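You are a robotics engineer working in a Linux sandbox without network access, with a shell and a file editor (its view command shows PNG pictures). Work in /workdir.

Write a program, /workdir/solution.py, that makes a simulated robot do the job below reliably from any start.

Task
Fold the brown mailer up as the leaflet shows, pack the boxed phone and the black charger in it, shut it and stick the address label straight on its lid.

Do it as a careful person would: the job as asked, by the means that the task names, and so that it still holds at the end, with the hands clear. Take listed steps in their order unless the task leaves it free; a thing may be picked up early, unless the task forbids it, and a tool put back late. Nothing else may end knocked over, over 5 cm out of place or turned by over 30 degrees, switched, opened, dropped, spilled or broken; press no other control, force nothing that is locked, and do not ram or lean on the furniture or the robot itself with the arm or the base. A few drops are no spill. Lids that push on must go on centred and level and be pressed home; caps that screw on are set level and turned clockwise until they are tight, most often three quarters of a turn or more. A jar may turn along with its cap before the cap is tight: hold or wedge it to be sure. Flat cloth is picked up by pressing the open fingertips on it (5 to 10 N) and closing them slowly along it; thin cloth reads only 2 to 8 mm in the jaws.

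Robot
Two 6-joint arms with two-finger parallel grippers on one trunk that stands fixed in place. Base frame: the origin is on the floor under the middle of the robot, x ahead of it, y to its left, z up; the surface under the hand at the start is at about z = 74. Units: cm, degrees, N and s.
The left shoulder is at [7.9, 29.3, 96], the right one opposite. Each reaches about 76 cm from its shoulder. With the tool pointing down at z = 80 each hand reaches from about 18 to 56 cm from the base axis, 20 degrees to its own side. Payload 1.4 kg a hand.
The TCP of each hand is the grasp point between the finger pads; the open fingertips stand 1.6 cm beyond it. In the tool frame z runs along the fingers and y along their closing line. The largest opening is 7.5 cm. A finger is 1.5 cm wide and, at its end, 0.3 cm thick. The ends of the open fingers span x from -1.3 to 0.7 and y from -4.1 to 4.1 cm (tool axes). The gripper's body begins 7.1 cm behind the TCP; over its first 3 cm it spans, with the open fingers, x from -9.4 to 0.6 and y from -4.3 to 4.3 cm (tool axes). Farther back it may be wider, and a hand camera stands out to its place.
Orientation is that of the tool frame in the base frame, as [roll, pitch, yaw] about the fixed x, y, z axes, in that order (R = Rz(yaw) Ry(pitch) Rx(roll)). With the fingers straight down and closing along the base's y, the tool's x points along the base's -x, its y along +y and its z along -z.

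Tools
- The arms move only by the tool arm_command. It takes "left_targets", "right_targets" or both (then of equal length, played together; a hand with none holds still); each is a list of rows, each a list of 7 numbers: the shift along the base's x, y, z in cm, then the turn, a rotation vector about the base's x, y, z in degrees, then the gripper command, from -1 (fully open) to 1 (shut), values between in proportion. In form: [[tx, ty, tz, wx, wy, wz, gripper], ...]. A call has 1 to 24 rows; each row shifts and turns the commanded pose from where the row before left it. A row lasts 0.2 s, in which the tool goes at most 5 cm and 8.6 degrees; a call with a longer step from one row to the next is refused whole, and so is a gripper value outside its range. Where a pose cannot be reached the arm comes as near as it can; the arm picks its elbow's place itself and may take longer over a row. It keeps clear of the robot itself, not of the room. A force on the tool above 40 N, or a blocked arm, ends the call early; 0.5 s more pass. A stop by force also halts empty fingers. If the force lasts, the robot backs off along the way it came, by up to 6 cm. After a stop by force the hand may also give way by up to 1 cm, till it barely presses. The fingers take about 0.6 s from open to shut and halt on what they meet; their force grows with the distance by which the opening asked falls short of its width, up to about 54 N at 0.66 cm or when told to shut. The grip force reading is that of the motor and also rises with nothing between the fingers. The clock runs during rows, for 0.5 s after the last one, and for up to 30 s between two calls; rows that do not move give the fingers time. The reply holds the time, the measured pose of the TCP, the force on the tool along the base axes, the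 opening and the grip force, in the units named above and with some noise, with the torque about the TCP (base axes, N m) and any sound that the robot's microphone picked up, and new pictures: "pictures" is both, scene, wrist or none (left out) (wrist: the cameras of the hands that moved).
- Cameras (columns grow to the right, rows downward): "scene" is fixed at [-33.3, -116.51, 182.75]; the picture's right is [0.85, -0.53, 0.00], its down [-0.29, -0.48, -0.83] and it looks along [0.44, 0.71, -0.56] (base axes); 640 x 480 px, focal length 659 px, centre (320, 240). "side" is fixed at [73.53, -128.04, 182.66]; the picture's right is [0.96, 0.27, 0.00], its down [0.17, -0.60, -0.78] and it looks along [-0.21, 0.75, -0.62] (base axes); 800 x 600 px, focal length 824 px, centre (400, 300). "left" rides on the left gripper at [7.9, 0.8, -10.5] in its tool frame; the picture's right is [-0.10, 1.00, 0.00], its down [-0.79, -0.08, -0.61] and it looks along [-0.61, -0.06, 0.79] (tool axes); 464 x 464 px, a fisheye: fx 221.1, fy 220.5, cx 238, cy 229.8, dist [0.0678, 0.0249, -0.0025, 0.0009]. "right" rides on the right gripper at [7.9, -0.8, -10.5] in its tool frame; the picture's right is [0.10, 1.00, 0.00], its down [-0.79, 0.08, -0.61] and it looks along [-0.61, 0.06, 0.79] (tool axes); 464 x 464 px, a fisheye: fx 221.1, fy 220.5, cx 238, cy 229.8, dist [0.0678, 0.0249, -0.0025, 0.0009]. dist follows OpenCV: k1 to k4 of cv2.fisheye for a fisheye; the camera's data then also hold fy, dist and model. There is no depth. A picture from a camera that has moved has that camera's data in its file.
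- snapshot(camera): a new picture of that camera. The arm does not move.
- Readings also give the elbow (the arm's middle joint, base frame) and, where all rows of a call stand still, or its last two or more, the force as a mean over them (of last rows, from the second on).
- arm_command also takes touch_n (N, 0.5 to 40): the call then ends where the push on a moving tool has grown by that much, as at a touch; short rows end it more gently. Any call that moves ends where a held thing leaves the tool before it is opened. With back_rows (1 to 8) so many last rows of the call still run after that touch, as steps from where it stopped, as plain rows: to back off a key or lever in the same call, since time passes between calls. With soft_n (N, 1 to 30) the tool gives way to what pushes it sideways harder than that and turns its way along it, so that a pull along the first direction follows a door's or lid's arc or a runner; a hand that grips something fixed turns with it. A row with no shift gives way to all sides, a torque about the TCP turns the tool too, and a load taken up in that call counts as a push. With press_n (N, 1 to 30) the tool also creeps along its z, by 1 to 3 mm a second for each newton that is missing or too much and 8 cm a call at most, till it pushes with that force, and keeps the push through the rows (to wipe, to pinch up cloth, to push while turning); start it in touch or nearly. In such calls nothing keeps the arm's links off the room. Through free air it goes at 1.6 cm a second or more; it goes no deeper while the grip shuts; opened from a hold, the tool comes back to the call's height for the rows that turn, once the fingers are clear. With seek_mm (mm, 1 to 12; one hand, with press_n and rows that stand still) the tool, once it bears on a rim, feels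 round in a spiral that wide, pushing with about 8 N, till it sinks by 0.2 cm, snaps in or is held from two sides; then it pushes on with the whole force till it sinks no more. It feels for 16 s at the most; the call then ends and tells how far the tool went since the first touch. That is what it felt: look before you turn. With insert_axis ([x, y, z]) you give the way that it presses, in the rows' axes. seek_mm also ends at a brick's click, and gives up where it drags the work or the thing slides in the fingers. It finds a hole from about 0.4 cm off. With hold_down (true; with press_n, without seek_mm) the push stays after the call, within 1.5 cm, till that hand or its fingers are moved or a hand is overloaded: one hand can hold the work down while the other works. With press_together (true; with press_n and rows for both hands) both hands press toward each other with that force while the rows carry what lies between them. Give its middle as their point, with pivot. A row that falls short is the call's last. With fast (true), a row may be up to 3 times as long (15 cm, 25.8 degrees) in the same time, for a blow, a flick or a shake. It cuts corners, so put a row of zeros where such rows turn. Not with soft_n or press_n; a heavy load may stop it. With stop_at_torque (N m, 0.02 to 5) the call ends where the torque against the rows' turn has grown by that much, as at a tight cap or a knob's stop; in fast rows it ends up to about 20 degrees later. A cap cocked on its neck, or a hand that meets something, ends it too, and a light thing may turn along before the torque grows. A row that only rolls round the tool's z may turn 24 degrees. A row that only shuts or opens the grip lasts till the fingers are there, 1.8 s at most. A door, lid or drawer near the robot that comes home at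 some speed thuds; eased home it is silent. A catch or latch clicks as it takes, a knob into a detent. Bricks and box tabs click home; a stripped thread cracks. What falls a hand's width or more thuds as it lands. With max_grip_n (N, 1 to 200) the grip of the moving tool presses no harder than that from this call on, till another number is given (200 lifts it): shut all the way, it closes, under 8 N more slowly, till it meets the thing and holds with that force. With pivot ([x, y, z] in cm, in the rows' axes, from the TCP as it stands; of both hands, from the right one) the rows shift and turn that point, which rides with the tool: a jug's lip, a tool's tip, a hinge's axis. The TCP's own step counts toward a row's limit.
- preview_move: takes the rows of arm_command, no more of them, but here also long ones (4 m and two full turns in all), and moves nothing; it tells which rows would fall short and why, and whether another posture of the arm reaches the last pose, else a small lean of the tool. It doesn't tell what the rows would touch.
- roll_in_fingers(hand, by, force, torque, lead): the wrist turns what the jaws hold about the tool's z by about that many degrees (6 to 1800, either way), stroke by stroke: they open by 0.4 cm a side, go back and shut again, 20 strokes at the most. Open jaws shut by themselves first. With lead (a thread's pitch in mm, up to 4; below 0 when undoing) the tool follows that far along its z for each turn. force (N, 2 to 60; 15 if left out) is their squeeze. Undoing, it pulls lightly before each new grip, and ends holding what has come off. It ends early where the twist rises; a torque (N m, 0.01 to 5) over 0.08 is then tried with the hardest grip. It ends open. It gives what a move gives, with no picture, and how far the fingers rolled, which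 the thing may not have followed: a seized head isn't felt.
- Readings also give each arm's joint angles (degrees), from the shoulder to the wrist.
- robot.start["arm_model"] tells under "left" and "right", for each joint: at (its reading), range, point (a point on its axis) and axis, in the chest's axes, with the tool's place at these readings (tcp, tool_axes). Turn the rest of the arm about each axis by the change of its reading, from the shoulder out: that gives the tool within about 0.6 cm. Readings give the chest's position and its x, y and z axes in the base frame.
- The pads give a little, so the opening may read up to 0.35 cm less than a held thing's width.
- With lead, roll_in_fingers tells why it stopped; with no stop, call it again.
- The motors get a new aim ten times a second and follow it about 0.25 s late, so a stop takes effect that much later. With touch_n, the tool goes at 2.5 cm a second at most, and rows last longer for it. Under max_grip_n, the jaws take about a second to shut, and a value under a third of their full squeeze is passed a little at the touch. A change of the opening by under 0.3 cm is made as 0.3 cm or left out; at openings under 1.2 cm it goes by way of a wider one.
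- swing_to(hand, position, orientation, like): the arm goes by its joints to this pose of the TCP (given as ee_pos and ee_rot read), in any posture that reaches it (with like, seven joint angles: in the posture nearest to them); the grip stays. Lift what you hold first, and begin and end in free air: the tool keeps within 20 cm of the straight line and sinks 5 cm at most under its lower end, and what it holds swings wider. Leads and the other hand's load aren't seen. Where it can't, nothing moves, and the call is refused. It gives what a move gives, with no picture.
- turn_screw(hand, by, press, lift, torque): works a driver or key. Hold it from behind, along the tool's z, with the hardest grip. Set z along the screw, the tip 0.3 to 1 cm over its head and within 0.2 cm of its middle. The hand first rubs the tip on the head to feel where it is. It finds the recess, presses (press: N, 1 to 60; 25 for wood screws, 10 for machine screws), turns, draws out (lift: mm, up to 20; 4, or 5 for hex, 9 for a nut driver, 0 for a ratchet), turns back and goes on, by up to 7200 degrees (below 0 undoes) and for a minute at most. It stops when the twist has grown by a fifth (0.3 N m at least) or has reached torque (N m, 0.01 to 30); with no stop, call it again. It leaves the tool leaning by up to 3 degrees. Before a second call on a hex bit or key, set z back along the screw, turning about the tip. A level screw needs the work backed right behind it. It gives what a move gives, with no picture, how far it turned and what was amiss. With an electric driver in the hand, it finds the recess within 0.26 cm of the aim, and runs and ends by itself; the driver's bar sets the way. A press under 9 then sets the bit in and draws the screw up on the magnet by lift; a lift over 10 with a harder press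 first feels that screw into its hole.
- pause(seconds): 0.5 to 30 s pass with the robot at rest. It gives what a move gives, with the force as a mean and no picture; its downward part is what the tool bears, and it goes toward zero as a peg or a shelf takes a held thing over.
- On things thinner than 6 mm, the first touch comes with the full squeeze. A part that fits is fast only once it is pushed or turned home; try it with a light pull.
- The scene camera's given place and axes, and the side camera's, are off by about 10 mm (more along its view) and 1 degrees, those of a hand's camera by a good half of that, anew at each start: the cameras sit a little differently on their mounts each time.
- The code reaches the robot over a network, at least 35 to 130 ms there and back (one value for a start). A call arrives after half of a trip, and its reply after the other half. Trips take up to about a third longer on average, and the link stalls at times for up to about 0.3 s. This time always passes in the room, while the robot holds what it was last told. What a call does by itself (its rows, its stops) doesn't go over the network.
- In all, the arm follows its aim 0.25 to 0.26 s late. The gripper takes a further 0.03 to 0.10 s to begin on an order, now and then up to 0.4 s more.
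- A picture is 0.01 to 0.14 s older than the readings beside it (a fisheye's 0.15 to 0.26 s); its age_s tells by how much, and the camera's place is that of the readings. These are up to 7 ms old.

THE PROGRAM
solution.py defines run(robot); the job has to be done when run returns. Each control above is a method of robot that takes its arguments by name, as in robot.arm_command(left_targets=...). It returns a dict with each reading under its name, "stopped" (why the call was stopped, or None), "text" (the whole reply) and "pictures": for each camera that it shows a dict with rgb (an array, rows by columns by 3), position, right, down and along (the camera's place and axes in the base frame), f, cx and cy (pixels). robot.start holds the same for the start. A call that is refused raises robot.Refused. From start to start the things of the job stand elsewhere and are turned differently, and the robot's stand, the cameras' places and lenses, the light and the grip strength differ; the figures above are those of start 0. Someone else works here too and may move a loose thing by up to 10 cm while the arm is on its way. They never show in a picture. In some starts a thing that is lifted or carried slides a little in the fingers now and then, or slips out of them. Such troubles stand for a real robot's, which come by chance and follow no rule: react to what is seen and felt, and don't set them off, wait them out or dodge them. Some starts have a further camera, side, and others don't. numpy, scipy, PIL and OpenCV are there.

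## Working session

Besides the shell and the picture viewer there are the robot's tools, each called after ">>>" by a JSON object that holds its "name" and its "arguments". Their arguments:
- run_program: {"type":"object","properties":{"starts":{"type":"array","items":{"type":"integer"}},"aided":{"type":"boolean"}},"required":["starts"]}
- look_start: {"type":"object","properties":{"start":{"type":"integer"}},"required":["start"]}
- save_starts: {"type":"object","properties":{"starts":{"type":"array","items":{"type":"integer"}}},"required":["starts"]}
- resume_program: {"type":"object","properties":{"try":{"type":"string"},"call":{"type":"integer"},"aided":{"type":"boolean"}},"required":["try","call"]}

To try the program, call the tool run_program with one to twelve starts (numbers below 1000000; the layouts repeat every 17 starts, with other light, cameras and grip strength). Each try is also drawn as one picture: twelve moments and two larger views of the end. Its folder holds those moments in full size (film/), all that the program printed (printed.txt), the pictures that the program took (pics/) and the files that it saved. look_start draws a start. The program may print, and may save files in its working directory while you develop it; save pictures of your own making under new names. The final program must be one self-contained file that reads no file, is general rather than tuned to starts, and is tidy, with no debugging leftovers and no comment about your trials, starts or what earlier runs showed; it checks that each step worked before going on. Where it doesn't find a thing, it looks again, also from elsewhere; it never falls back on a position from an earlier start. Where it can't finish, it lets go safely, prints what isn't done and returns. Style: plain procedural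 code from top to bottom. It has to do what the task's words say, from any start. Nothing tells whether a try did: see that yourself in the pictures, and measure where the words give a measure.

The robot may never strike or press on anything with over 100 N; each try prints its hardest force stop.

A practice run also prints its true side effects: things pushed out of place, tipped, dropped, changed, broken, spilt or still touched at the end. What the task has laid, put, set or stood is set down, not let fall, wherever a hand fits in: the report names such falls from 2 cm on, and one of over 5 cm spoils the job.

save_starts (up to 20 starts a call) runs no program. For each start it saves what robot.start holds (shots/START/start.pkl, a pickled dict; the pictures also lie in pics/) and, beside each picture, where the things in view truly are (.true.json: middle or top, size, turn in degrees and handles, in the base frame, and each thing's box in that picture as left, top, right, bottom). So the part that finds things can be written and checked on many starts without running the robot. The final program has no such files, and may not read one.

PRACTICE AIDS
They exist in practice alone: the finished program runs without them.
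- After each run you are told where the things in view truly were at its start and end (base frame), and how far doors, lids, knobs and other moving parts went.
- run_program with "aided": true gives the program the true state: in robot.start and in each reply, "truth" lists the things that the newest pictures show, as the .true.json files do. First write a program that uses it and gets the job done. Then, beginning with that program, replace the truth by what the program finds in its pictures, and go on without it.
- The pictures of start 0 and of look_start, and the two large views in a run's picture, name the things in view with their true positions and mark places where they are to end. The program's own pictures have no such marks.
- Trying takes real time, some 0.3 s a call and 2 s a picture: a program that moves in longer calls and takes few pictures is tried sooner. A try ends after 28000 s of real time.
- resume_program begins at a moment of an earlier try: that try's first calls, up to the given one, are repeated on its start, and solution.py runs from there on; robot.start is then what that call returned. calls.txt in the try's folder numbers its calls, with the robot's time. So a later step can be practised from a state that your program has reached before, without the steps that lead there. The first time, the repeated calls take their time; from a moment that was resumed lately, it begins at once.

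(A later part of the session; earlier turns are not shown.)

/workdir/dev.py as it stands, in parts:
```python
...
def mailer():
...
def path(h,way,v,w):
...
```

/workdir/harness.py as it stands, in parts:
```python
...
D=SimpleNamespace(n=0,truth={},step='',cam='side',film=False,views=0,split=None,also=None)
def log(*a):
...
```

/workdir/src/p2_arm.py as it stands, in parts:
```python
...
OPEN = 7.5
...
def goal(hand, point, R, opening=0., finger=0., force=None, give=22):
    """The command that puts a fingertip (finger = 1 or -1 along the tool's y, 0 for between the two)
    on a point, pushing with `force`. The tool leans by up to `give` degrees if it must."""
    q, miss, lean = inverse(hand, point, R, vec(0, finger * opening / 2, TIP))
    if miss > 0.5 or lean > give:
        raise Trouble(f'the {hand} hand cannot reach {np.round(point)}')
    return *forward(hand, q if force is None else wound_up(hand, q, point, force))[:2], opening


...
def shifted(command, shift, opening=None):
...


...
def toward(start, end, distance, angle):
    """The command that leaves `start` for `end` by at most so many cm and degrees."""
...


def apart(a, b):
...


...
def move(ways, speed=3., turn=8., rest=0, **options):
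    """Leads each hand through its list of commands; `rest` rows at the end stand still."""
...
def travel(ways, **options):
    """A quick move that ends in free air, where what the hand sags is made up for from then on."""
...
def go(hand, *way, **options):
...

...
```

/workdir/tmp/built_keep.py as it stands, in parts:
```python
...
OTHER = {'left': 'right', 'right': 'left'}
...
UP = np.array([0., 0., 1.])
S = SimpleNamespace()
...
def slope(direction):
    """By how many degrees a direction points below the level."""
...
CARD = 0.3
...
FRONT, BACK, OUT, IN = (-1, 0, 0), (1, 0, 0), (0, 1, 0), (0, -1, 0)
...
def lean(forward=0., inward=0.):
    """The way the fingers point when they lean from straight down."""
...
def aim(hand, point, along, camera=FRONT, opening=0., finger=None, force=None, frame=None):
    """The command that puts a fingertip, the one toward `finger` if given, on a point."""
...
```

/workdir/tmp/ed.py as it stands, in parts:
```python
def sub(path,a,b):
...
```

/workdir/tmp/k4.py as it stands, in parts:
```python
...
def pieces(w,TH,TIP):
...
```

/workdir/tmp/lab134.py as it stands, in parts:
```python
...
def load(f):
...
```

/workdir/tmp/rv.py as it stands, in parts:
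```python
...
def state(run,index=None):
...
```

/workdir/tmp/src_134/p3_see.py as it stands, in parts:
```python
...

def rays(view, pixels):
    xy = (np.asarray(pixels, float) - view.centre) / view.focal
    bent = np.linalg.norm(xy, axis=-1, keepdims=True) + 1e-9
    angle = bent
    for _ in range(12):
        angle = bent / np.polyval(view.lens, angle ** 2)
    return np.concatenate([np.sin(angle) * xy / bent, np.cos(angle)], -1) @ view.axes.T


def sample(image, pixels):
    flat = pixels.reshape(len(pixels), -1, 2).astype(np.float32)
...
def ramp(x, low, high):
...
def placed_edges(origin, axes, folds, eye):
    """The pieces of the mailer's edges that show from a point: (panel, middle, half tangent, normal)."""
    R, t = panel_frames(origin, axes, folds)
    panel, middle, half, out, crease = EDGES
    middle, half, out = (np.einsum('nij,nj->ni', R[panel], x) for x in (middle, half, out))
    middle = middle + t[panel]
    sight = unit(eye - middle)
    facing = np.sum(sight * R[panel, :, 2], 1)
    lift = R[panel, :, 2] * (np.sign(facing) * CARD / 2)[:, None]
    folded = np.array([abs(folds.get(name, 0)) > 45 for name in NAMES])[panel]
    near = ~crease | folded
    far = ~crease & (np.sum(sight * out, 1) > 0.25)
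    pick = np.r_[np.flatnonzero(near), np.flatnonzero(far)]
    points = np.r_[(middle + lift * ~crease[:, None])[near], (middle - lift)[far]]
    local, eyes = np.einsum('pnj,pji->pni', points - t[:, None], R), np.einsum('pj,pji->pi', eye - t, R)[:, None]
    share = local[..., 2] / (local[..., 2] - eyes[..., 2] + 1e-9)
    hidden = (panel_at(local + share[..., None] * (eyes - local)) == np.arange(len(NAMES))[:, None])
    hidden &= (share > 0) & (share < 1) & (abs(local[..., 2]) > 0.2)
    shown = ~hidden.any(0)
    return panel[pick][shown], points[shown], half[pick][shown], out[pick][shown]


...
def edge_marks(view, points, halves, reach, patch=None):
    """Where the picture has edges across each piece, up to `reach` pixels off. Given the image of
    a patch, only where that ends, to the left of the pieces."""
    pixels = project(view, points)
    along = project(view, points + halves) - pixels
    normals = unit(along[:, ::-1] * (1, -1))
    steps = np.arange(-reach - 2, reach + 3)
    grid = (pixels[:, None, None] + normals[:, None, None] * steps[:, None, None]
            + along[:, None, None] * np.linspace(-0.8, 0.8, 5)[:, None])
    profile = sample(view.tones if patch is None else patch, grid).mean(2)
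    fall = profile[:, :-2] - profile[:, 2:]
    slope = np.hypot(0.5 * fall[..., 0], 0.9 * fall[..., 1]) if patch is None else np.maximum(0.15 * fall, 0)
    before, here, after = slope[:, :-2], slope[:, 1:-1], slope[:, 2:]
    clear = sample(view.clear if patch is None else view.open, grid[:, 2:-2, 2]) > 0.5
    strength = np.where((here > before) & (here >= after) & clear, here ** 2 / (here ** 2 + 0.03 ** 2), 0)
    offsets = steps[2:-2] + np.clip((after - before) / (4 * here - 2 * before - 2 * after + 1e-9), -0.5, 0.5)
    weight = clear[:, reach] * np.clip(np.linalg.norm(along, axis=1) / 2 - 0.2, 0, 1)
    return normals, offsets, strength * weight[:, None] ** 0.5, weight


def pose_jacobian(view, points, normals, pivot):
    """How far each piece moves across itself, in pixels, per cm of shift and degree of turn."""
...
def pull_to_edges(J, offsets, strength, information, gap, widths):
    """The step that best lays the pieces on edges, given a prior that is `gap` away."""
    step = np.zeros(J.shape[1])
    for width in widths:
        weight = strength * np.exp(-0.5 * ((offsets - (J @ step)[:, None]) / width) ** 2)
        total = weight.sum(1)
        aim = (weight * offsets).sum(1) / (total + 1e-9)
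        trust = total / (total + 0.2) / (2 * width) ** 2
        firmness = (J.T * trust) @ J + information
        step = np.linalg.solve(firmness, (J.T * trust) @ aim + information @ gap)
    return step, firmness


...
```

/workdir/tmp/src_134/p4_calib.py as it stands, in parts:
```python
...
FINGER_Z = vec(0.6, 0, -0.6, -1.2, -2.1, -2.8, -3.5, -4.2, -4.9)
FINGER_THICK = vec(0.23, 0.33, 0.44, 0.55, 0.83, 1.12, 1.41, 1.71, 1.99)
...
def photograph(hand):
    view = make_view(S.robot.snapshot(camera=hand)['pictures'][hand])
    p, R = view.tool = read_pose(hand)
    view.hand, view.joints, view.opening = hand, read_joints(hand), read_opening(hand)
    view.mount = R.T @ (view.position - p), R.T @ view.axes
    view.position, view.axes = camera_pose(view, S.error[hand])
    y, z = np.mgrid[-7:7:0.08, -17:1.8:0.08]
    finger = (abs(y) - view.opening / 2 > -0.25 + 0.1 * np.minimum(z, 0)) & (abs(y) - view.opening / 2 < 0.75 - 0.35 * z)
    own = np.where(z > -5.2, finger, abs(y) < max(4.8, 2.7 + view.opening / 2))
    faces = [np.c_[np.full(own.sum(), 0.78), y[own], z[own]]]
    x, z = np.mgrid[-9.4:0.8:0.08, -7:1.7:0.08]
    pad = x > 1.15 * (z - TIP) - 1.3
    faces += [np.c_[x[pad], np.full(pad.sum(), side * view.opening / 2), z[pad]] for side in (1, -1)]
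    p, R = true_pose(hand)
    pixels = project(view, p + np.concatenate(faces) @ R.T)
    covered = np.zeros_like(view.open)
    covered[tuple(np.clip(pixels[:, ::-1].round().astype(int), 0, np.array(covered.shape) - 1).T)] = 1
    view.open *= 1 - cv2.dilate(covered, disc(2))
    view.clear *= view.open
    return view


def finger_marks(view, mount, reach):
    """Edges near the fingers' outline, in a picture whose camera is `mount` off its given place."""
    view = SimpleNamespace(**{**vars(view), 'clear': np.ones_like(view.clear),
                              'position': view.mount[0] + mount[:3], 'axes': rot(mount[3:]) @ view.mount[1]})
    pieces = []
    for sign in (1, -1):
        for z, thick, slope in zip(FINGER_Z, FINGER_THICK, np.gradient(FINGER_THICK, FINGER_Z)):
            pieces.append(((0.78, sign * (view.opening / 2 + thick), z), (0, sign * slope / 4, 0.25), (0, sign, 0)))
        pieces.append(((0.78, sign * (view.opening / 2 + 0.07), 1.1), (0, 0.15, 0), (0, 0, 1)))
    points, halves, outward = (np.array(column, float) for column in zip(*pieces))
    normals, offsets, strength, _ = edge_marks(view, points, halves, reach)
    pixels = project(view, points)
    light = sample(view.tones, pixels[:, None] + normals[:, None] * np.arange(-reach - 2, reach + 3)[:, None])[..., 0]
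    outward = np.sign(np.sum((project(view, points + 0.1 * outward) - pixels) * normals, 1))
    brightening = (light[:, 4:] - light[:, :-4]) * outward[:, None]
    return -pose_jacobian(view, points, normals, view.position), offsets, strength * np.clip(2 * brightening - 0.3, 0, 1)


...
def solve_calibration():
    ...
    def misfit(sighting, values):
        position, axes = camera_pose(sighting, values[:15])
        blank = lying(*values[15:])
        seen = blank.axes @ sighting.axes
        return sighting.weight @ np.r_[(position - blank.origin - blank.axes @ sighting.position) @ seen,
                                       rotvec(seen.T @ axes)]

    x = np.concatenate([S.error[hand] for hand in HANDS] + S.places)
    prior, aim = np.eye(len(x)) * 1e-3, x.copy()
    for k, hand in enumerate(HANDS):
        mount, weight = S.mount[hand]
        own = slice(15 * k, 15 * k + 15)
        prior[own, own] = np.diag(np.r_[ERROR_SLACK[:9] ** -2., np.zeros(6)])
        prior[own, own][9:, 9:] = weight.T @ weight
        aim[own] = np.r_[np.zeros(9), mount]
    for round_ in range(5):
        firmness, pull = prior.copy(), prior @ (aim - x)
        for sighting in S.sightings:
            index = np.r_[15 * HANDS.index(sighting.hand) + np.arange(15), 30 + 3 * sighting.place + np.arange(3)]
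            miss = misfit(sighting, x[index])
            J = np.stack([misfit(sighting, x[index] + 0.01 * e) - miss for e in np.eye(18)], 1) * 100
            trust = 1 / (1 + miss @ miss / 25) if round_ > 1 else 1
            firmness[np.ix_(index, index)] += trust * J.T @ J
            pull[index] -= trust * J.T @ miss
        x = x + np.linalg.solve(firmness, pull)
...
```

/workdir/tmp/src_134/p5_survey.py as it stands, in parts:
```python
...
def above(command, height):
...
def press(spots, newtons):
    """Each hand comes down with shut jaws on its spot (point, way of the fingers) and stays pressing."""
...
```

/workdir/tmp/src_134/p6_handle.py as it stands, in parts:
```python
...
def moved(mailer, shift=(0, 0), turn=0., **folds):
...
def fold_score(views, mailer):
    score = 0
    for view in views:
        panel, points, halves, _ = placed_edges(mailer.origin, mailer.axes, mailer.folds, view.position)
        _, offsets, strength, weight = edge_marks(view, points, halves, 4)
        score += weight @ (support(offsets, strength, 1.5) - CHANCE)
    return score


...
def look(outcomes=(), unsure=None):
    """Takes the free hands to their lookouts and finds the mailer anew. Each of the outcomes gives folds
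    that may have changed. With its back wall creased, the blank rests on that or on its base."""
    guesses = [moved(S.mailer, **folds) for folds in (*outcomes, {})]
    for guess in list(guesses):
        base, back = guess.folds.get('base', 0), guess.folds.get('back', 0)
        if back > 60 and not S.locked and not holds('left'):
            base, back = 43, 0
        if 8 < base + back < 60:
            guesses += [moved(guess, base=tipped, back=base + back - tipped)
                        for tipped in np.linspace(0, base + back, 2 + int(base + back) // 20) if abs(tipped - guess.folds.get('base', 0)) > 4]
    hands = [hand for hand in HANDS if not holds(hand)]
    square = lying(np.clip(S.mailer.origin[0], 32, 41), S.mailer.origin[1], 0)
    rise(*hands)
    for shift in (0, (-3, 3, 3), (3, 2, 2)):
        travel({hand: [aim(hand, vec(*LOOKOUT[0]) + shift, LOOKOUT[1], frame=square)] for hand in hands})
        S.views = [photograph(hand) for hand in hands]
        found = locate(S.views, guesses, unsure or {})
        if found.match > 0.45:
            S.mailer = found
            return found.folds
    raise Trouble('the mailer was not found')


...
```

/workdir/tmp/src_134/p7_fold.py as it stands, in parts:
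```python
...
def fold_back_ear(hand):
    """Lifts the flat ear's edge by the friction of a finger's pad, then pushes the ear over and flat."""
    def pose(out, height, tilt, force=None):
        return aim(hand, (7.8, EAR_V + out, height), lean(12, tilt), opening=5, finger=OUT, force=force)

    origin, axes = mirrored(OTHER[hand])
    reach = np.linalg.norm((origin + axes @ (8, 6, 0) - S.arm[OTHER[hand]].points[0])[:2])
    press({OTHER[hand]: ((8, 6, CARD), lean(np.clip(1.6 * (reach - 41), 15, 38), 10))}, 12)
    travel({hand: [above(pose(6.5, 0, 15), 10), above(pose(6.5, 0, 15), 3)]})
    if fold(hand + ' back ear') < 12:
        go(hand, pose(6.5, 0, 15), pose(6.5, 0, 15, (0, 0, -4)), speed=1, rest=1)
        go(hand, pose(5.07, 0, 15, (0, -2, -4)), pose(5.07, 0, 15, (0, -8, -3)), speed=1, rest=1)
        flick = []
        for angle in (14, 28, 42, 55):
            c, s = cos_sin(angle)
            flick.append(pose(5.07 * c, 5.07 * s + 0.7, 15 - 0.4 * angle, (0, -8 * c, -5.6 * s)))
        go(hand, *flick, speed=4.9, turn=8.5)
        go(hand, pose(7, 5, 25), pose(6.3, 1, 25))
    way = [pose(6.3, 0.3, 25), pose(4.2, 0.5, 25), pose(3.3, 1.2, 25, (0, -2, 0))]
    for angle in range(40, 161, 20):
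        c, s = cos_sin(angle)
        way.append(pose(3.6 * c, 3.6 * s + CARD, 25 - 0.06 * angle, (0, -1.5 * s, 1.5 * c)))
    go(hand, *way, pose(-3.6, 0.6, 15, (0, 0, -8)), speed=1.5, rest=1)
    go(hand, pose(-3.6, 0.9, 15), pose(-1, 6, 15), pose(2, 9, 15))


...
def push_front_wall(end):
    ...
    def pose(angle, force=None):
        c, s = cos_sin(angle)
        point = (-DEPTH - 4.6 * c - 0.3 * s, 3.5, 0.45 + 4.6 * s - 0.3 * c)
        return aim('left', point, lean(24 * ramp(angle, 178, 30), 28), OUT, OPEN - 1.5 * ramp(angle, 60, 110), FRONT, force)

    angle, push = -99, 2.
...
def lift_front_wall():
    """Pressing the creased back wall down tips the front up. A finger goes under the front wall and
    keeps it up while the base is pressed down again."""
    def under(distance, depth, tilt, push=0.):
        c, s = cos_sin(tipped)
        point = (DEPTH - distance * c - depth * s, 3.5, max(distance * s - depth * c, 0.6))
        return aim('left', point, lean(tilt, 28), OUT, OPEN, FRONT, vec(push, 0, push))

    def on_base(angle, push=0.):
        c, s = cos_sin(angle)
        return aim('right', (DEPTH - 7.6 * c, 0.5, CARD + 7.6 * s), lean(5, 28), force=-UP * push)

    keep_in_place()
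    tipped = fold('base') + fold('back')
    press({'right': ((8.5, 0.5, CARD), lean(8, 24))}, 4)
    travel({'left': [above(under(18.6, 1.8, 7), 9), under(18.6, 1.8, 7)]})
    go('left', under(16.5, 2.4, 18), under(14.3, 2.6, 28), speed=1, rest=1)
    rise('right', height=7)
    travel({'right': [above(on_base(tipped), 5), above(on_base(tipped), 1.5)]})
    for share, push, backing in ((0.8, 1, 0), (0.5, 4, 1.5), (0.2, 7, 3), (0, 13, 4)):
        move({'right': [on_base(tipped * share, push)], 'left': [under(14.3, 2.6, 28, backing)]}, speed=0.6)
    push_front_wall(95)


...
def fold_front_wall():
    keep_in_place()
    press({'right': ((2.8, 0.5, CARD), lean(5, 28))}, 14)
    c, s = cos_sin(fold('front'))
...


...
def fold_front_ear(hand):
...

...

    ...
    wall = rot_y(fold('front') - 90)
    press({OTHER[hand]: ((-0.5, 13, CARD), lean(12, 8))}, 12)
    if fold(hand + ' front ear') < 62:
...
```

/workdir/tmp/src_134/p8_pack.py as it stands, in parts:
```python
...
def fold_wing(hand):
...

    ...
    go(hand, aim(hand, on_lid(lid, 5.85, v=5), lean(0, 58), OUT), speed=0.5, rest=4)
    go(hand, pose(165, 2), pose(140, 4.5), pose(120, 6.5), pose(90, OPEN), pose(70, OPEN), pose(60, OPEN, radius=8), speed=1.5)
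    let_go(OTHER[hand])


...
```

```bash
cd /workdir/tmp; python - <<'E'
from ed import sub
sub('p7_fold.py',"""        return aim('left', point, lean(24 * ramp(angle, 178, 30), 28), OUT, OPEN - 1.5 * ramp(angle, 60, 110), FRONT, force)
""","""        opening = OPEN - 1.5 * ramp(angle, 60, 110)
        return aim('left', point, lean(24 * ramp(angle, 178, 30), 28), OUT, opening, FRONT, force)
""")
sub('p6_handle.py',"""            guesses += [moved(guess, base=tipped, back=base + back - tipped)
                        for tipped in np.linspace(0, base + back, 2 + int(base + back) // 20) if abs(tipped - guess.folds.get('base', 0)) > 4]
""","""            guesses += [moved(guess, base=tipped, back=base + back - tipped)
                        for tipped in np.linspace(0, base + back, 2 + int(base + back) // 20)
                        if abs(tipped - guess.folds.get('base', 0)) > 4]
""")
sub('p8_pack.py',"""    go(hand, pose(165, 2), pose(140, 4.5), pose(120, 6.5), pose(90, OPEN), pose(70, OPEN), pose(60, OPEN, radius=8), speed=1.5)
""","""    go(hand, pose(165, 2), pose(140, 4.5), pose(120, 6.5), pose(90, OPEN), pose(70, OPEN), pose(60, OPEN, radius=8),
       speed=1.5)
""")
sub('p4_calib.py',"""    finger = (abs(y) - view.opening / 2 > -0.25 + 0.1 * np.minimum(z, 0)) & (abs(y) - view.opening / 2 < 0.75 - 0.35 * z)
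""","""    beyond = abs(y) - view.opening / 2
    finger = (beyond > -0.25 + 0.1 * np.minimum(z, 0)) & (beyond < 0.75 - 0.35 * z)
""")
sub('p4_calib.py',"""    return -pose_jacobian(view, points, normals, view.position), offsets, strength * np.clip(2 * brightening - 0.3, 0, 1)
""","""    J = -pose_jacobian(view, points, normals, view.position)
    return J, offsets, strength * np.clip(2 * brightening - 0.3, 0, 1)
""")
sub('p4_calib.py',"""        for z, thick, slope in zip(FINGER_Z, FINGER_THICK, np.gradient(FINGER_THICK, FINGER_Z)):
            pieces.append(((0.78, sign * (view.opening / 2 + thick), z), (0, sign * slope / 4, 0.25), (0, sign, 0)))
""","""        for z, thick, taper in zip(FINGER_Z, FINGER_THICK, np.gradient(FINGER_THICK, FINGER_Z)):
            pieces.append(((0.78, sign * (view.opening / 2 + thick), z), (0, sign * taper / 4, 0.25), (0, sign, 0)))
""")
sub('p4_calib.py',"prior, aim = np.eye","prior, expected = np.eye")
sub('p4_calib.py',"aim[own] =","expected[own] =")
sub('p4_calib.py',"prior @ (aim - x)","prior @ (expected - x)")
sub('p2_arm.py',"q, miss, lean = inverse","q, miss, leaning = inverse")
sub('p2_arm.py',"or lean > give","or leaning > give")
sub('p3_see.py',"""def rays(view, pixels):
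    xy = (np.asarray(pixels, float) - view.centre) / view.focal
    bent = np.linalg.norm(xy, axis=-1, keepdims=True) + 1e-9
    angle = bent
    for _ in range(12):
        angle = bent / np.polyval(view.lens, angle ** 2)
    return np.concatenate([np.sin(angle) * xy / bent, np.cos(angle)], -1) @ view.axes.T


""","")
sub('p3_see.py',"    pick = np.r_[np.flat","    pieces = np.r_[np.flat")
sub('p3_see.py',"panel[pick][shown], points[shown], half[pick][shown], out[pick][shown]","panel[pieces][shown], points[shown], half[pieces][shown], out[pieces][shown]")
sub('p3_see.py',"    slope = np.hypot(0.5","    change = np.hypot(0.5")
sub('p3_see.py',"slope[:, :-2], slope[:, 1:-1], slope[:, 2:]","change[:, :-2], change[:, 1:-1], change[:, 2:]")
sub('p3_see.py',"        aim = (weight * offsets)","        wanted = (weight * offsets)")
sub('p3_see.py',"(J.T * trust) @ aim +","(J.T * trust) @ wanted +")
sub('p6_handle.py',"        panel, points, halves, _ = placed_edges(mailer.origin","        _, points, halves, _ = placed_edges(mailer.origin")
E
cd /workdir; grep -n "placed_edges(" src/*.py; grep -n "def lean" -A3 src/*.py; grep -n "def press(" -A7 src/*.py; grep -n "forward=\|forward," src/p8_pack.py; grep -n "seen\b" src/*.py | head -30
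```

```text
src/p3_see.py:160:def placed_edges(origin, axes, folds, eye):
src/p3_see.py:244:            panel, points, halves, _ = placed_edges(origin, axes, folds, view.position)
src/p6_handle.py:19:        _, points, halves, _ = placed_edges(mailer.origin, mailer.axes, mailer.folds, view.position)
src/p5_survey.py:11:def lean(forward=0., inward=0.):
src/p5_survey.py-12-    """The way the fingers point when they lean from straight down."""
src/p5_survey.py-13-    return vec(np.tan(np.radians(forward)), -np.tan(np.radians(inward)), -1)
src/p5_survey.py-14-
src/p5_survey.py:59:def press(spots, newtons):
src/p5_survey.py-60-    """Each hand comes down with shut jaws on its spot (point, way of the fingers) and stays pressing."""
src/p5_survey.py-61-    ways = {hand: [aim(hand, *spot, force=-UP * push) for push in (0, min(4, newtons), newtons)]
src/p5_survey.py-62-            for hand, spot in spots.items()}
src/p5_survey.py-63-    travel({hand: [above(way[0], 12), above(way[0], 3)] for hand, way in ways.items()})
src/p5_survey.py-64-    move(ways, speed=0.8, rest=1)
src/p5_survey.py-65-
src/p5_survey.py-66-
9:    def pose(u, v, height, opening=0., forward=10.):
10:        return aim('right', (u, v, height + 0.93), lean(forward, tilt), OUT, opening)
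19:    carry(shifted(grasp_pose(S.things[name], grasp, 0), outward), pose(-1, 26, 0, forward=0))
src/p3_see.py:265:        match=weight @ backing / (weight.sum() + 1e-9), seen=weight.sum()), views
src/p3b_find.py:30:    """The best few places (score, x, y, yaw) at each yaw for stencils laid over images seen from above."""
src/p3b_find.py:72:    return SimpleNamespace(origin=origin, axes=axes, seen=weight.mean(),
src/p3b_find.py:99:        thing.score = min(score / 0.7, 1) * thing.match * min(thing.seen / 0.45, 1)
src/p4_calib.py:5:# The readings miss the true pose by degrees. The fingers, seen by their own camera, give the camera's
src/p4_calib.py:6:# mount; the flat blank, seen from several postures, gives the offsets of the joints.
src/p4_calib.py:75:    """Records where the camera stood as seen from the flat blank, and updates the calibration."""
src/p4_calib.py:85:    if fit.match < 0.52 or fit.seen < 60:
src/p4_calib.py:105:        seen = blank.axes @ sighting.axes
src/p4_calib.py:106:        return sighting.weight @ np.r_[(position - blank.origin - blank.axes @ sighting.position) @ seen,
src/p4_calib.py:107:                                       rotvec(seen.T @ axes)]
src/p6_handle.py:130:        seen = find(name, photograph('right'))
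src/p6_handle.py:131:        S.things[name] = seen if seen.score > SURE[name] else spot(name, 'right')
src/p6_handle.py:135:        if change < 1.5 and abs(twist) < 8 and seen.score > SURE[name]:
src/p8b_label.py:74:        seen = find('label', photograph('left'))
src/p8b_label.py:75:        if seen.score < SURE['label']:
src/p8b_label.py:77:            seen = spot('label', 'left')
src/p8b_label.py:78:        change = np.linalg.norm(seen.origin - label.origin)
src/p8b_label.py:79:        label = S.things['label'] = seen
```

```bash
cd /workdir/tmp; grep -n "press({" ../src/*.py; python - <<'E'
from ed import sub
sub('p5_survey.py','''def press(spots, newtons):
    """Each hand comes down with shut jaws on its spot (point, way of the fingers) and stays pressing."""
    ways = {hand: [aim(hand, *spot, force=-UP * push) for push in (0, min(4, newtons), newtons)]
            for hand, spot in spots.items()}
    travel({hand: [above(way[0], 12), above(way[0], 3)] for hand, way in ways.items()})
    move(ways, speed=0.8, rest=1)
''','''def press(hand, point, along, newtons):
    """Comes down with shut jaws on a point and stays pressing."""
    way = [aim(hand, point, along, force=-UP * push) for push in (0, min(4, newtons), newtons)]
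    travel({hand: [above(way[0], 12), above(way[0], 3)]})
    go(hand, *way, speed=0.8, rest=1)
''')
sub('p7_fold.py',"press({OTHER[hand]: ((8, 6, CARD), lean(np.clip(1.6 * (reach - 41), 15, 38), 10))}, 12)","press(OTHER[hand], (8, 6, CARD), lean(np.clip(1.6 * (reach - 41), 15, 38), 10), 12)")
sub('p7_fold.py',"press({'right': ((8.5, 0.5, CARD), lean(8, 24))}, 4)","press('right', (8.5, 0.5, CARD), lean(8, 24), 4)")
sub('p7_fold.py',"press({'right': ((2.8, 0.5, CARD), lean(5, 28))}, 14)","press('right', (2.8, 0.5, CARD), lean(5, 28), 14)")
sub('p7_fold.py',"press({OTHER[hand]: ((-0.5, 13, CARD), lean(12, 8))}, 12)","press(OTHER[hand], (-0.5, 13, CARD), lean(12, 8), 12)")
sub('p5_survey.py',"def lean(forward=0., inward=0.):","def lean(ahead, inward):")
sub('p5_survey.py',"np.tan(np.radians(forward))","np.tan(np.radians(ahead))")
sub('p8_pack.py',"opening=0., forward=10.):","opening=0., ahead=10.):")
sub('p8_pack.py',"lean(forward, tilt)","lean(ahead, tilt)")
sub('p8_pack.py',"forward=0))","ahead=0))")
E
cd /workdir; grep -n "press(" src/*.py; grep -n "lean(\s*)" src/*.py; grep -no "lean([^,()]*)" src/*.py; python build.py tmp/check.py; python dry.py 2>&1 | tail -8; cat dry.py | head -40
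```

```text
../src/p7_fold.py:22:    press({OTHER[hand]: ((8, 6, CARD), lean(np.clip(1.6 * (reach - 41), 15, 38), 10))}, 12)
../src/p7_fold.py:145:    press({'right': ((8.5, 0.5, CARD), lean(8, 24))}, 4)
../src/p7_fold.py:161:    press({'right': ((2.8, 0.5, CARD), lean(5, 28))}, 14)
../src/p7_fold.py:188:    press({OTHER[hand]: ((-0.5, 13, CARD), lean(12, 8))}, 12)
src/p5_survey.py:59:def press(hand, point, along, newtons):
src/p7_fold.py:22:    press(OTHER[hand], (8, 6, CARD), lean(np.clip(1.6 * (reach - 41), 15, 38), 10), 12)
src/p7_fold.py:145:    press('right', (8.5, 0.5, CARD), lean(8, 24), 4)
src/p7_fold.py:161:    press('right', (2.8, 0.5, CARD), lean(5, 28), 14)
src/p7_fold.py:188:    press(OTHER[hand], (-0.5, 13, CARD), lean(12, 8), 12)
1924 lines
# offline reach / hand-hand check: python dry.py FIRST LAST  x,y ...
import sys,os,pickle,traceback
sys.path[:0]=['/workdir']; os.makedirs('/tmp/dry',exist_ok=True); os.chdir('/tmp/dry')
from harness import *
import p2_arm
from scipy.spatial.transform import Rotation as Rot
X=np.array([[0,.3,1,.7],[-1,.7,-2,1.3],[-3,1,-5,2],[7.9,0,-10.5,2.5],[-7.5,2.5,-8.5,2],[-1,2.5,-8.5,2],[-3,0,-13,3.5],[-3,0,-18,3.5],[-8,0,-12,2.5],[3,0,-13,1.5],[-3,0,-23,3.5]],float)
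C=np.vstack([X[:,:3],X[:,:3]*[1,-1,1]]); RR=np.r_[X[:,3],X[:,3]]
def balls(p,R,w):
    c=C.copy(); c[:3,1]+=w/2; c[len(X):len(X)+3,1]-=w/2; return p+c@R.T
W={}
def warn(kind,val):
    fr=[x for x in traceback.extract_stack() if re.search('src/p[6-9]',x.filename) and x.name[0]!='<' and x.name not in('pose','carry_out')]
    k=(f'{fr[-1].name}:{fr[-1].lineno}',kind); W[k]=max(W.get(k,-99),round(float(val),1))
class Fake:
    Refused=Trouble
    def __init__(f):
        st=pickle.load(open('/workdir/shots/0/start.pkl','rb')); f.start=st
        f.st={h:[vec(35,17*SIDE[h],95),tool_axes(lean(),FRONT),0.] for h in HANDS}; f.q={}
    def reply(f):
        r={'time':0,'stopped':None,'text':'','heard':'click, click'}
        for h in HANDS:
            p,R,w=f.st[h]; r.update({h+'_ee_pos':p,h+'_ee_rot':Rot.from_matrix(R).as_euler('xyz',degrees=True),h+'_contact_force':[0,0,0],h+'_gripper_width':max(w,getattr(f,'held',0)),h+'_joint angles':np.insert(f.q.get(h,S.arm[h].zero),2,0)})
        return r
    def pause(f,**k): return f.reply()
    def arm_command(f,**k):
        for i in range(max(len(k.get(h+'_targets',[])) for h in HANDS)):
            for h in HANDS:
                if h+'_targets' in k or h not in f.q:
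                    r=k.get(h+'_targets',[[0]*6+[1]]*24)[i]; p,R,g=f.st[h]; f.st[h]=[p+r[:3],rot(r[3:6])@R,(1-r[6])*3.75]
                    f.q[h],e,a=real_inverse(h,*f.st[h][:2],np.zeros(3))
                    if a>2 or e>.3: warn(h[0]+' rowreach',a+10*e)
                    lo=(balls(*f.st[h])[:,2]-RR)[np.arange(22)%11>2].min()-74
                    if lo<0: warn(h[0]+' low',-lo)
            d=(np.linalg.norm(balls(*f.st['left'])[:,None]-balls(*f.st['right'])[None],axis=-1)-RR[:,None]-RR).min()
            if d<.6: warn('hands',.6-d)
            for h in HANDS:
                P=forward(h,f.q[h])[2]; L=np.array([P[2]+(P[3]-P[2])*t for t in np.linspace(0,1,7)]+[P[4]]); g=OTHER[h]
                P=forward(g,f.q[g])[2]; B=np.vstack([balls(*f.st[g]),[P[2]+(P[3]-P[2])*t for t in np.linspace(0,1,7)],[P[4]]])
                e=(np.linalg.norm(L[:,None]-B[None],axis=-1)-4-np.r_[RR,[4]*8]).min()
```

```bash
cd /workdir; sed -i 's/lean()/lean(0,0)/' dry.py; cat > solution.py <<'E'
import sys; sys.path.insert(0,'/workdir')
import harness
from harness import *
def run(robot):
    m=[t for t in robot.start['truth'] if t['name']=='brown mailer'][0]
    kind=int(round(abs(m['centre'][0])*10))%5
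    log('NOTE inject',kind)
    real_go=M.go; state={'done':False}
    import p6_handle,p8_pack
    def lose():
        state['done']=True; log('NOTE fingers opened',D.step)
        real_go('right',shifted(S.command['right'],0,OPEN),rest=1); real_go('right',shifted(S.command['right'],UP*1.5,0),rest=3)
    def go2(hand,*way,**k):
        w=traceback.extract_stack()[-2]
        if not state['done'] and hand=='right':
            if w.name=='carry' and k.get('rest')==1 and D.step=={1:'pack the phone',2:'pack the charger'}.get(kind):
                real_go(hand,way[0],toward(way[0],way[-1],*apart(way[0],way[-1])*.6),**k); lose(); return real_go(hand,way[-1],**k)
            if w.name=='pack' and k.get('rest')==1 and kind==3 and D.step=='pack the charger':
                real_go(hand,*way,**k); lose(); return
        return real_go(hand,*way,**k)
    p6_handle.go=go2; p8_pack.go=go2
    harness.run(robot,film=(21,),skip=('look','zzz'))
E
python - <<'E'
import json,glob
for n in range(17):
    f=glob.glob(f'/workdir/shots/{n}/**/*.true.json',recursive=True)
    if f:
        for g in f:
            d=json.load(open(g)); d=d if isinstance(d,list) else d.get('things',d)
            m=[t for t in d if t['name']=='brown mailer']
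            if m: print(n,m[0]['centre'],int(round(abs(m[0]['centre'][0])*10))%5); break
E
```

```text
0 [36.8, 4.6, 74.1] 3
1 [42.8, -1.6, 74.1] 3
2 [29.8, 4.7, 74.1] 3
3 [29.4, 2.7, 74.1] 4
4 [25.9, 9.7, 74.1] 4
5 [27.6, 0.3, 74.1] 1
6 [24.9, -1.6, 74.1] 4
7 [28.9, 8.1, 74.1] 4
8 [47.0, -0.7, 74.1] 0
9 [25.6, 4.2, 74.1] 1
10 [28.7, -14.6, 74.1] 2
11 [45.9, 8.8, 74.1] 4
12 [25.9, 6.7, 74.1] 4
13 [29.6, -7.1, 74.1] 1
14 [43.2, 16.4, 74.1] 2
15 [33.0, 4.4, 74.1] 0
16 [44.3, 3.3, 74.1] 3
```

>>> {"name": "run_program", "arguments": {"starts": [161,136,171,173,175,176,179,180,181,182,184,185], "aided": true}}

```text
start 161: the program ran to its end; ended at 798 s after 474 calls; force stops 0; side effects: none; picture: runs/137_start161/film.png
truly, at the start (base frame, cm): brown mailer middle [47.0, -0.7, 74.1], turned -114.0 degrees; boxed phone middle [48.9, -31.3, 74.8], turned 134.0 degrees; brown mailer inside top [47.4, -0.9, 74.3], turned -114.0 degrees; black charger middle [36.2, -33.8, 75.0], turned -5.0 degrees; address label middle [57.0, 34.0, 81.5], turned -124.0 degrees; brown mailer front wall middle [39.1, 2.8, 74.1], turned to 0.0 degrees (shut 90.0, open 0.0); brown mailer left front ear middle [44.1, 13.6, 74.1], turned to -0.0 degrees (shut 90.0, open 0.0); brown mailer right front ear middle [34.3, -8.0, 74.1], turned to -0.0 degrees (shut 90.0, open 0.0); brown mailer left outer wall middle [52.4, 11.2, 74.1], turned to -0.0 degrees (shut 90.0, open 0.0); brown mailer right outer wall middle [41.6, -12.6, 74.1], turned to -0.0 degrees (shut 90.0, open 0.0); brown mailer left wall top middle [53.9, 14.5, 74.1], turned to 0.0 degrees (shut 90.0, open 0.0); brown mailer right wall top middle [40.1, -15.9, 74.1], turned to 0.0 degrees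 (shut 90.0, open 0.0); brown mailer back wall middle [54.9, -4.3, 74.1], turned to -0.0 degrees (shut 90.0, open 0.0); brown mailer left inner wall middle [55.3, 17.7, 74.1], turned to 0.0 degrees (shut 90.0, open 0.0); brown mailer right inner wall middle [38.6, -19.1, 74.1], turned to 0.0 degrees (shut 90.0, open 0.0); brown mailer left back ear middle [59.6, 6.6, 74.1], turned to 0.0 degrees (shut 90.0, open 0.0)
truly, at the end (base frame, cm): address label middle [42.5, 2.9, 80.6], turned -132.0 degrees; brown mailer right wall top middle [36.5, -3.3, 80.7], turned to 81.6 degrees (shut 90.0, open 0.0); brown mailer right lid wing middle [37.3, -2.7, 78.0], turned to 93.1 degrees (shut 90.0, open 0.0); brown mailer right outer wall middle [36.3, -3.5, 77.4], turned to 89.6 degrees (shut 90.0, open 0.0); brown mailer right inner wall middle [36.8, -3.0, 77.6], turned to 97.7 degrees (shut 90.0, open 0.0); brown mailer front wall middle [39.4, 7.3, 77.4], turned to 89.3 degrees (shut 90.0, open 0.0); brown mailer left wall top middle [50.0, 10.1, 80.7], turned to 80.5 degrees (shut 90.0, open 0.0); brown mailer tuck flap middle [39.6, 7.1, 77.3], turned to 88.2 degrees (shut 90.0, open 0.0); brown mailer lid middle [43.3, 3.4, 80.4], turned to 91.4 degrees (shut 90.0, open 0.0); brown mailer left inner wall middle [49.8, 9.8, 77.6], turned to 98.8 degrees (shut 90.0, open 0.0); brown mailer back wall middle [47.0, -0.4, 77.4], turned to 91.1 degrees (shut 90.0, open 0.0); brown mailer left outer wall middle [50.3, 10.3, 77.4], turned to 89.6 degrees (shut 90.0, open 0.0); label feeder middle [60.1, 32.0, 77.7], turned -124.0 degrees
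truly, parts that move: brown mailer front wall turns from 90 (shut) to 0 (open) degrees: 0 at the start, 0 to 160.8 on the way, 89.3 at the end; brown mailer left front ear turns from 90 (shut) to 0 (open) degrees: -0 at the start, -76.5 to 172.1 on the way, 89.5 at the end; brown mailer right front ear turns from 90 (shut) to 0 (open) degrees: -0 at the start, -76.5 to 172 on the way, 89.5 at the end; brown mailer left outer wall turns from 90 (shut) to 0 (open) degrees: -0 at the start, -0.1 to 90.4 on the way, 89.6 at the end; brown mailer right outer wall turns from 90 (shut) to 0 (open) degrees: -0 at the start, -0.7 to 90.4 on the way, 89.6 at the end; brown mailer left wall top turns from 90 (shut) to 0 (open) degrees: 0 at the start, 0 to 99 on the way, 80.5 at the end; brown mailer right wall top turns from 90 (shut) to 0 (open) degrees: 0 at the start, 0 to 97.8 on the way, 81.6 at the end; brown mailer back wall turns from 90 (shut) to 0 (open) degrees: -0 at the start, -0 to 91.2 on the way, 91.1 at the end
end press the label on straight M(43.3,3.4,-45,t0) lid=None L[42.5, 2.9, 80.6] rel[-0.2 -0.9] yaw3 t3 z[80.3, 80.8] fd[60.1, 32.0, 77.7]

start 136: the program ran to its end; ended at 796 s after 506 calls; force stops 0; side effects: parcel charger was dropped, not set down; black charger was let fall 6 cm into its place; picture: runs/137_start136/film.png
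truly, at the start (base frame, cm): brown mailer middle [36.8, 4.6, 74.1], turned -67.0 degrees; boxed phone middle [41.8, -31.6, 74.8], turned -22.0 degrees; brown mailer inside top [37.1, 4.8, 74.3], turned -67.0 degrees; black charger middle [25.6, -16.5, 75.0], turned -101.0 degrees; address label middle [35.1, 44.9, 81.5], turned -98.0 degrees; brown mailer right front ear middle [33.5, -9.6, 74.1], turned to -0.0 degrees (shut 90.0, open 0.0); brown mailer left outer wall middle [31.7, 16.7, 74.1], turned to -0.0 degrees (shut 90.0, open 0.0); brown mailer left wall top middle [30.3, 20.0, 74.1], turned to 0.0 degrees (shut 90.0, open 0.0); brown mailer left front ear middle [24.3, 12.3, 74.1], turned to -0.0 degrees (shut 90.0, open 0.0); brown mailer left inner wall middle [29.0, 23.3, 74.1], turned to 0.0 degrees (shut 90.0, open 0.0); brown mailer right outer wall middle [41.8, -7.5, 74.1], turned to -0.0 degrees (shut 90.0, open 0.0); brown mailer right wall top middle [43.2, -10.8, 74.1], turned to 0.0 degrees (shut 90.0, open 0.0); brown mailer right inner wall middle [44.6, -14.0, 74.1], turned to 0.0 degrees (shut 90.0, open 0.0); brown mailer front wall middle [28.8, 1.3, 74.1], turned to 0.0 degrees (shut 90.0, open 0.0); brown mailer left back ear middle [40.0, 18.9, 74.1], turned to 0.0 degrees (shut 90.0, open 0.0); brown mailer back wall middle [44.8, 8.0, 74.1], turned to -0.0 degrees (shut 90.0, open 0.0)
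truly, at the end (base frame, cm): address label middle [43.2, 1.7, 80.6], turned -127.0 degrees; brown mailer right wall top middle [37.8, -5.1, 80.7], turned to 81.6 degrees (shut 90.0, open 0.0); brown mailer right lid wing middle [38.5, -4.4, 78.0], turned to 93.4 degrees (shut 90.0, open 0.0); brown mailer right outer wall middle [37.6, -5.3, 77.4], turned to 89.6 degrees (shut 90.0, open 0.0); brown mailer right inner wall middle [38.0, -4.8, 77.6], turned to 97.7 degrees (shut 90.0, open 0.0); brown mailer left wall top middle [49.6, 9.9, 80.7], turned to 81.0 degrees (shut 90.0, open 0.0); brown mailer front wall middle [39.4, 5.8, 77.4], turned to 89.3 degrees (shut 90.0, open 0.0); brown mailer tuck flap middle [39.6, 5.6, 77.3], turned to 88.1 degrees (shut 90.0, open 0.0); brown mailer lid middle [43.7, 2.4, 80.4], turned to 91.5 degrees (shut 90.0, open 0.0); brown mailer left inner wall middle [49.3, 9.6, 77.6], turned to 98.3 degrees (shut 90.0, open 0.0); brown mailer left outer wall middle [49.8, 10.1, 77.4], turned to 89.6 degrees (shut 90.0, open 0.0); brown mailer back wall middle [47.9, -0.9, 77.4], turned to 91.1 degrees (shut 90.0, open 0.0); label feeder middle [38.6, 44.4, 77.7], turned -98.0 degrees; leaflet middle [76.4, 4.9, 87.3], turned -93.0 degrees
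truly, parts that move: brown mailer right front ear turns from 90 (shut) to 0 (open) degrees: -0 at the start, -76.2 to 172 on the way, 89.5 at the end; brown mailer left outer wall turns from 90 (shut) to 0 (open) degrees: -0 at the start, -0.4 to 90.4 on the way, 89.6 at the end; brown mailer left wall top turns from 90 (shut) to 0 (open) degrees: 0 at the start, 0 to 98.6 on the way, 81 at the end; brown mailer left front ear turns from 90 (shut) to 0 (open) degrees: -0 at the start, -76.2 to 172.1 on the way, 89.5 at the end; brown mailer left inner wall turns from 90 (shut) to 0 (open) degrees: 0 at the start, 0 to 109 on the way, 98.3 at the end; brown mailer right outer wall turns from 90 (shut) to 0 (open) degrees: -0 at the start, -1.3 to 90.4 on the way, 89.6 at the end; brown mailer right wall top turns from 90 (shut) to 0 (open) degrees: 0 at the start, 0 to 97.7 on the way, 81.6 at the end; brown mailer right inner wall turns from 90 (shut) to 0 (open) degrees: 0 at the start, 0 to 107.4 on the way, 97.7 at the end
Trouble trying to pack the charger: the charger slipped from the fingers
end press the label on straight M(43.7,2.4,-38,t0) lid=None L[43.2, 1.7, 80.6] rel[ 0.  -0.9] yaw1 t3 z[80.4, 80.8] fd[38.6, 44.4, 77.7]

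start 171: the program ran to its end; ended at 980 s after 542 calls; force stops 0; side effects: parcel charger was dropped, not set down; black charger was let fall 8 cm into its place; picture: runs/137_start171/film.png
truly, at the start (base frame, cm): brown mailer middle [42.8, -1.6, 74.1], turned -113.0 degrees; boxed phone middle [70.6, -26.2, 74.8], turned -13.0 degrees; brown mailer inside top [43.2, -1.8, 74.3], turned -113.0 degrees; black charger middle [51.1, -29.2, 75.0], turned -120.0 degrees; address label middle [57.8, 30.5, 81.5], turned -52.0 degrees; brown mailer right wall top middle [36.2, -17.0, 74.1], turned to 0.0 degrees (shut 90.0, open 0.0); brown mailer right inner wall middle [34.9, -20.2, 74.1], turned to 0.0 degrees (shut 90.0, open 0.0); brown mailer right outer wall middle [37.7, -13.7, 74.1], turned to -0.0 degrees (shut 90.0, open 0.0); brown mailer left front ear middle [39.7, 12.7, 74.1], turned to -0.0 degrees (shut 90.0, open 0.0); brown mailer right front ear middle [30.3, -9.2, 74.1], turned to -0.0 degrees (shut 90.0, open 0.0); brown mailer right back ear middle [46.0, -15.9, 74.1], turned to 0.0 degrees (shut 90.0, open 0.0); brown mailer front wall middle [34.9, 1.8, 74.1], turned to 0.0 degrees (shut 90.0, open 0.0); brown mailer left outer wall middle [48.0, 10.4, 74.1], turned to -0.0 degrees (shut 90.0, open 0.0); brown mailer left wall top middle [49.4, 13.7, 74.1], turned to 0.0 degrees (shut 90.0, open 0.0); brown mailer right lid wing middle [54.2, -18.6, 74.1], turned to 0.0 degrees (shut 90.0, open 0.0); brown mailer back wall middle [50.8, -5.1, 74.1], turned to -0.0 degrees (shut 90.0, open 0.0)
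truly, at the end (base frame, cm): address label middle [43.3, 1.7, 80.6], turned -126.0 degrees; brown mailer right wall top middle [38.3, -5.3, 80.7], turned to 80.9 degrees (shut 90.0, open 0.0); brown mailer right lid wing middle [38.9, -4.7, 78.0], turned to 89.2 degrees (shut 90.0, open 0.0); brown mailer right outer wall middle [38.1, -5.5, 77.4], turned to 89.6 degrees (shut 90.0, open 0.0); brown mailer right inner wall middle [38.5, -5.0, 77.6], turned to 98.4 degrees (shut 90.0, open 0.0); brown mailer left wall top middle [49.9, 9.8, 80.7], turned to 81.3 degrees (shut 90.0, open 0.0); brown mailer front wall middle [39.8, 5.6, 77.4], turned to 89.2 degrees (shut 90.0, open 0.0); brown mailer tuck flap middle [40.0, 5.4, 77.3], turned to 88.3 degrees (shut 90.0, open 0.0); brown mailer left inner wall middle [49.6, 9.5, 77.6], turned to 98.0 degrees (shut 90.0, open 0.0); brown mailer left outer wall middle [50.1, 10.1, 77.4], turned to 89.6 degrees (shut 90.0, open 0.0); brown mailer lid middle [44.1, 2.3, 80.4], turned to 91.3 degrees (shut 90.0, open 0.0); brown mailer back wall middle [48.3, -1.0, 77.4], turned to 91.2 degrees (shut 90.0, open 0.0); label feeder middle [60.7, 32.7, 77.7], turned -52.0 degrees
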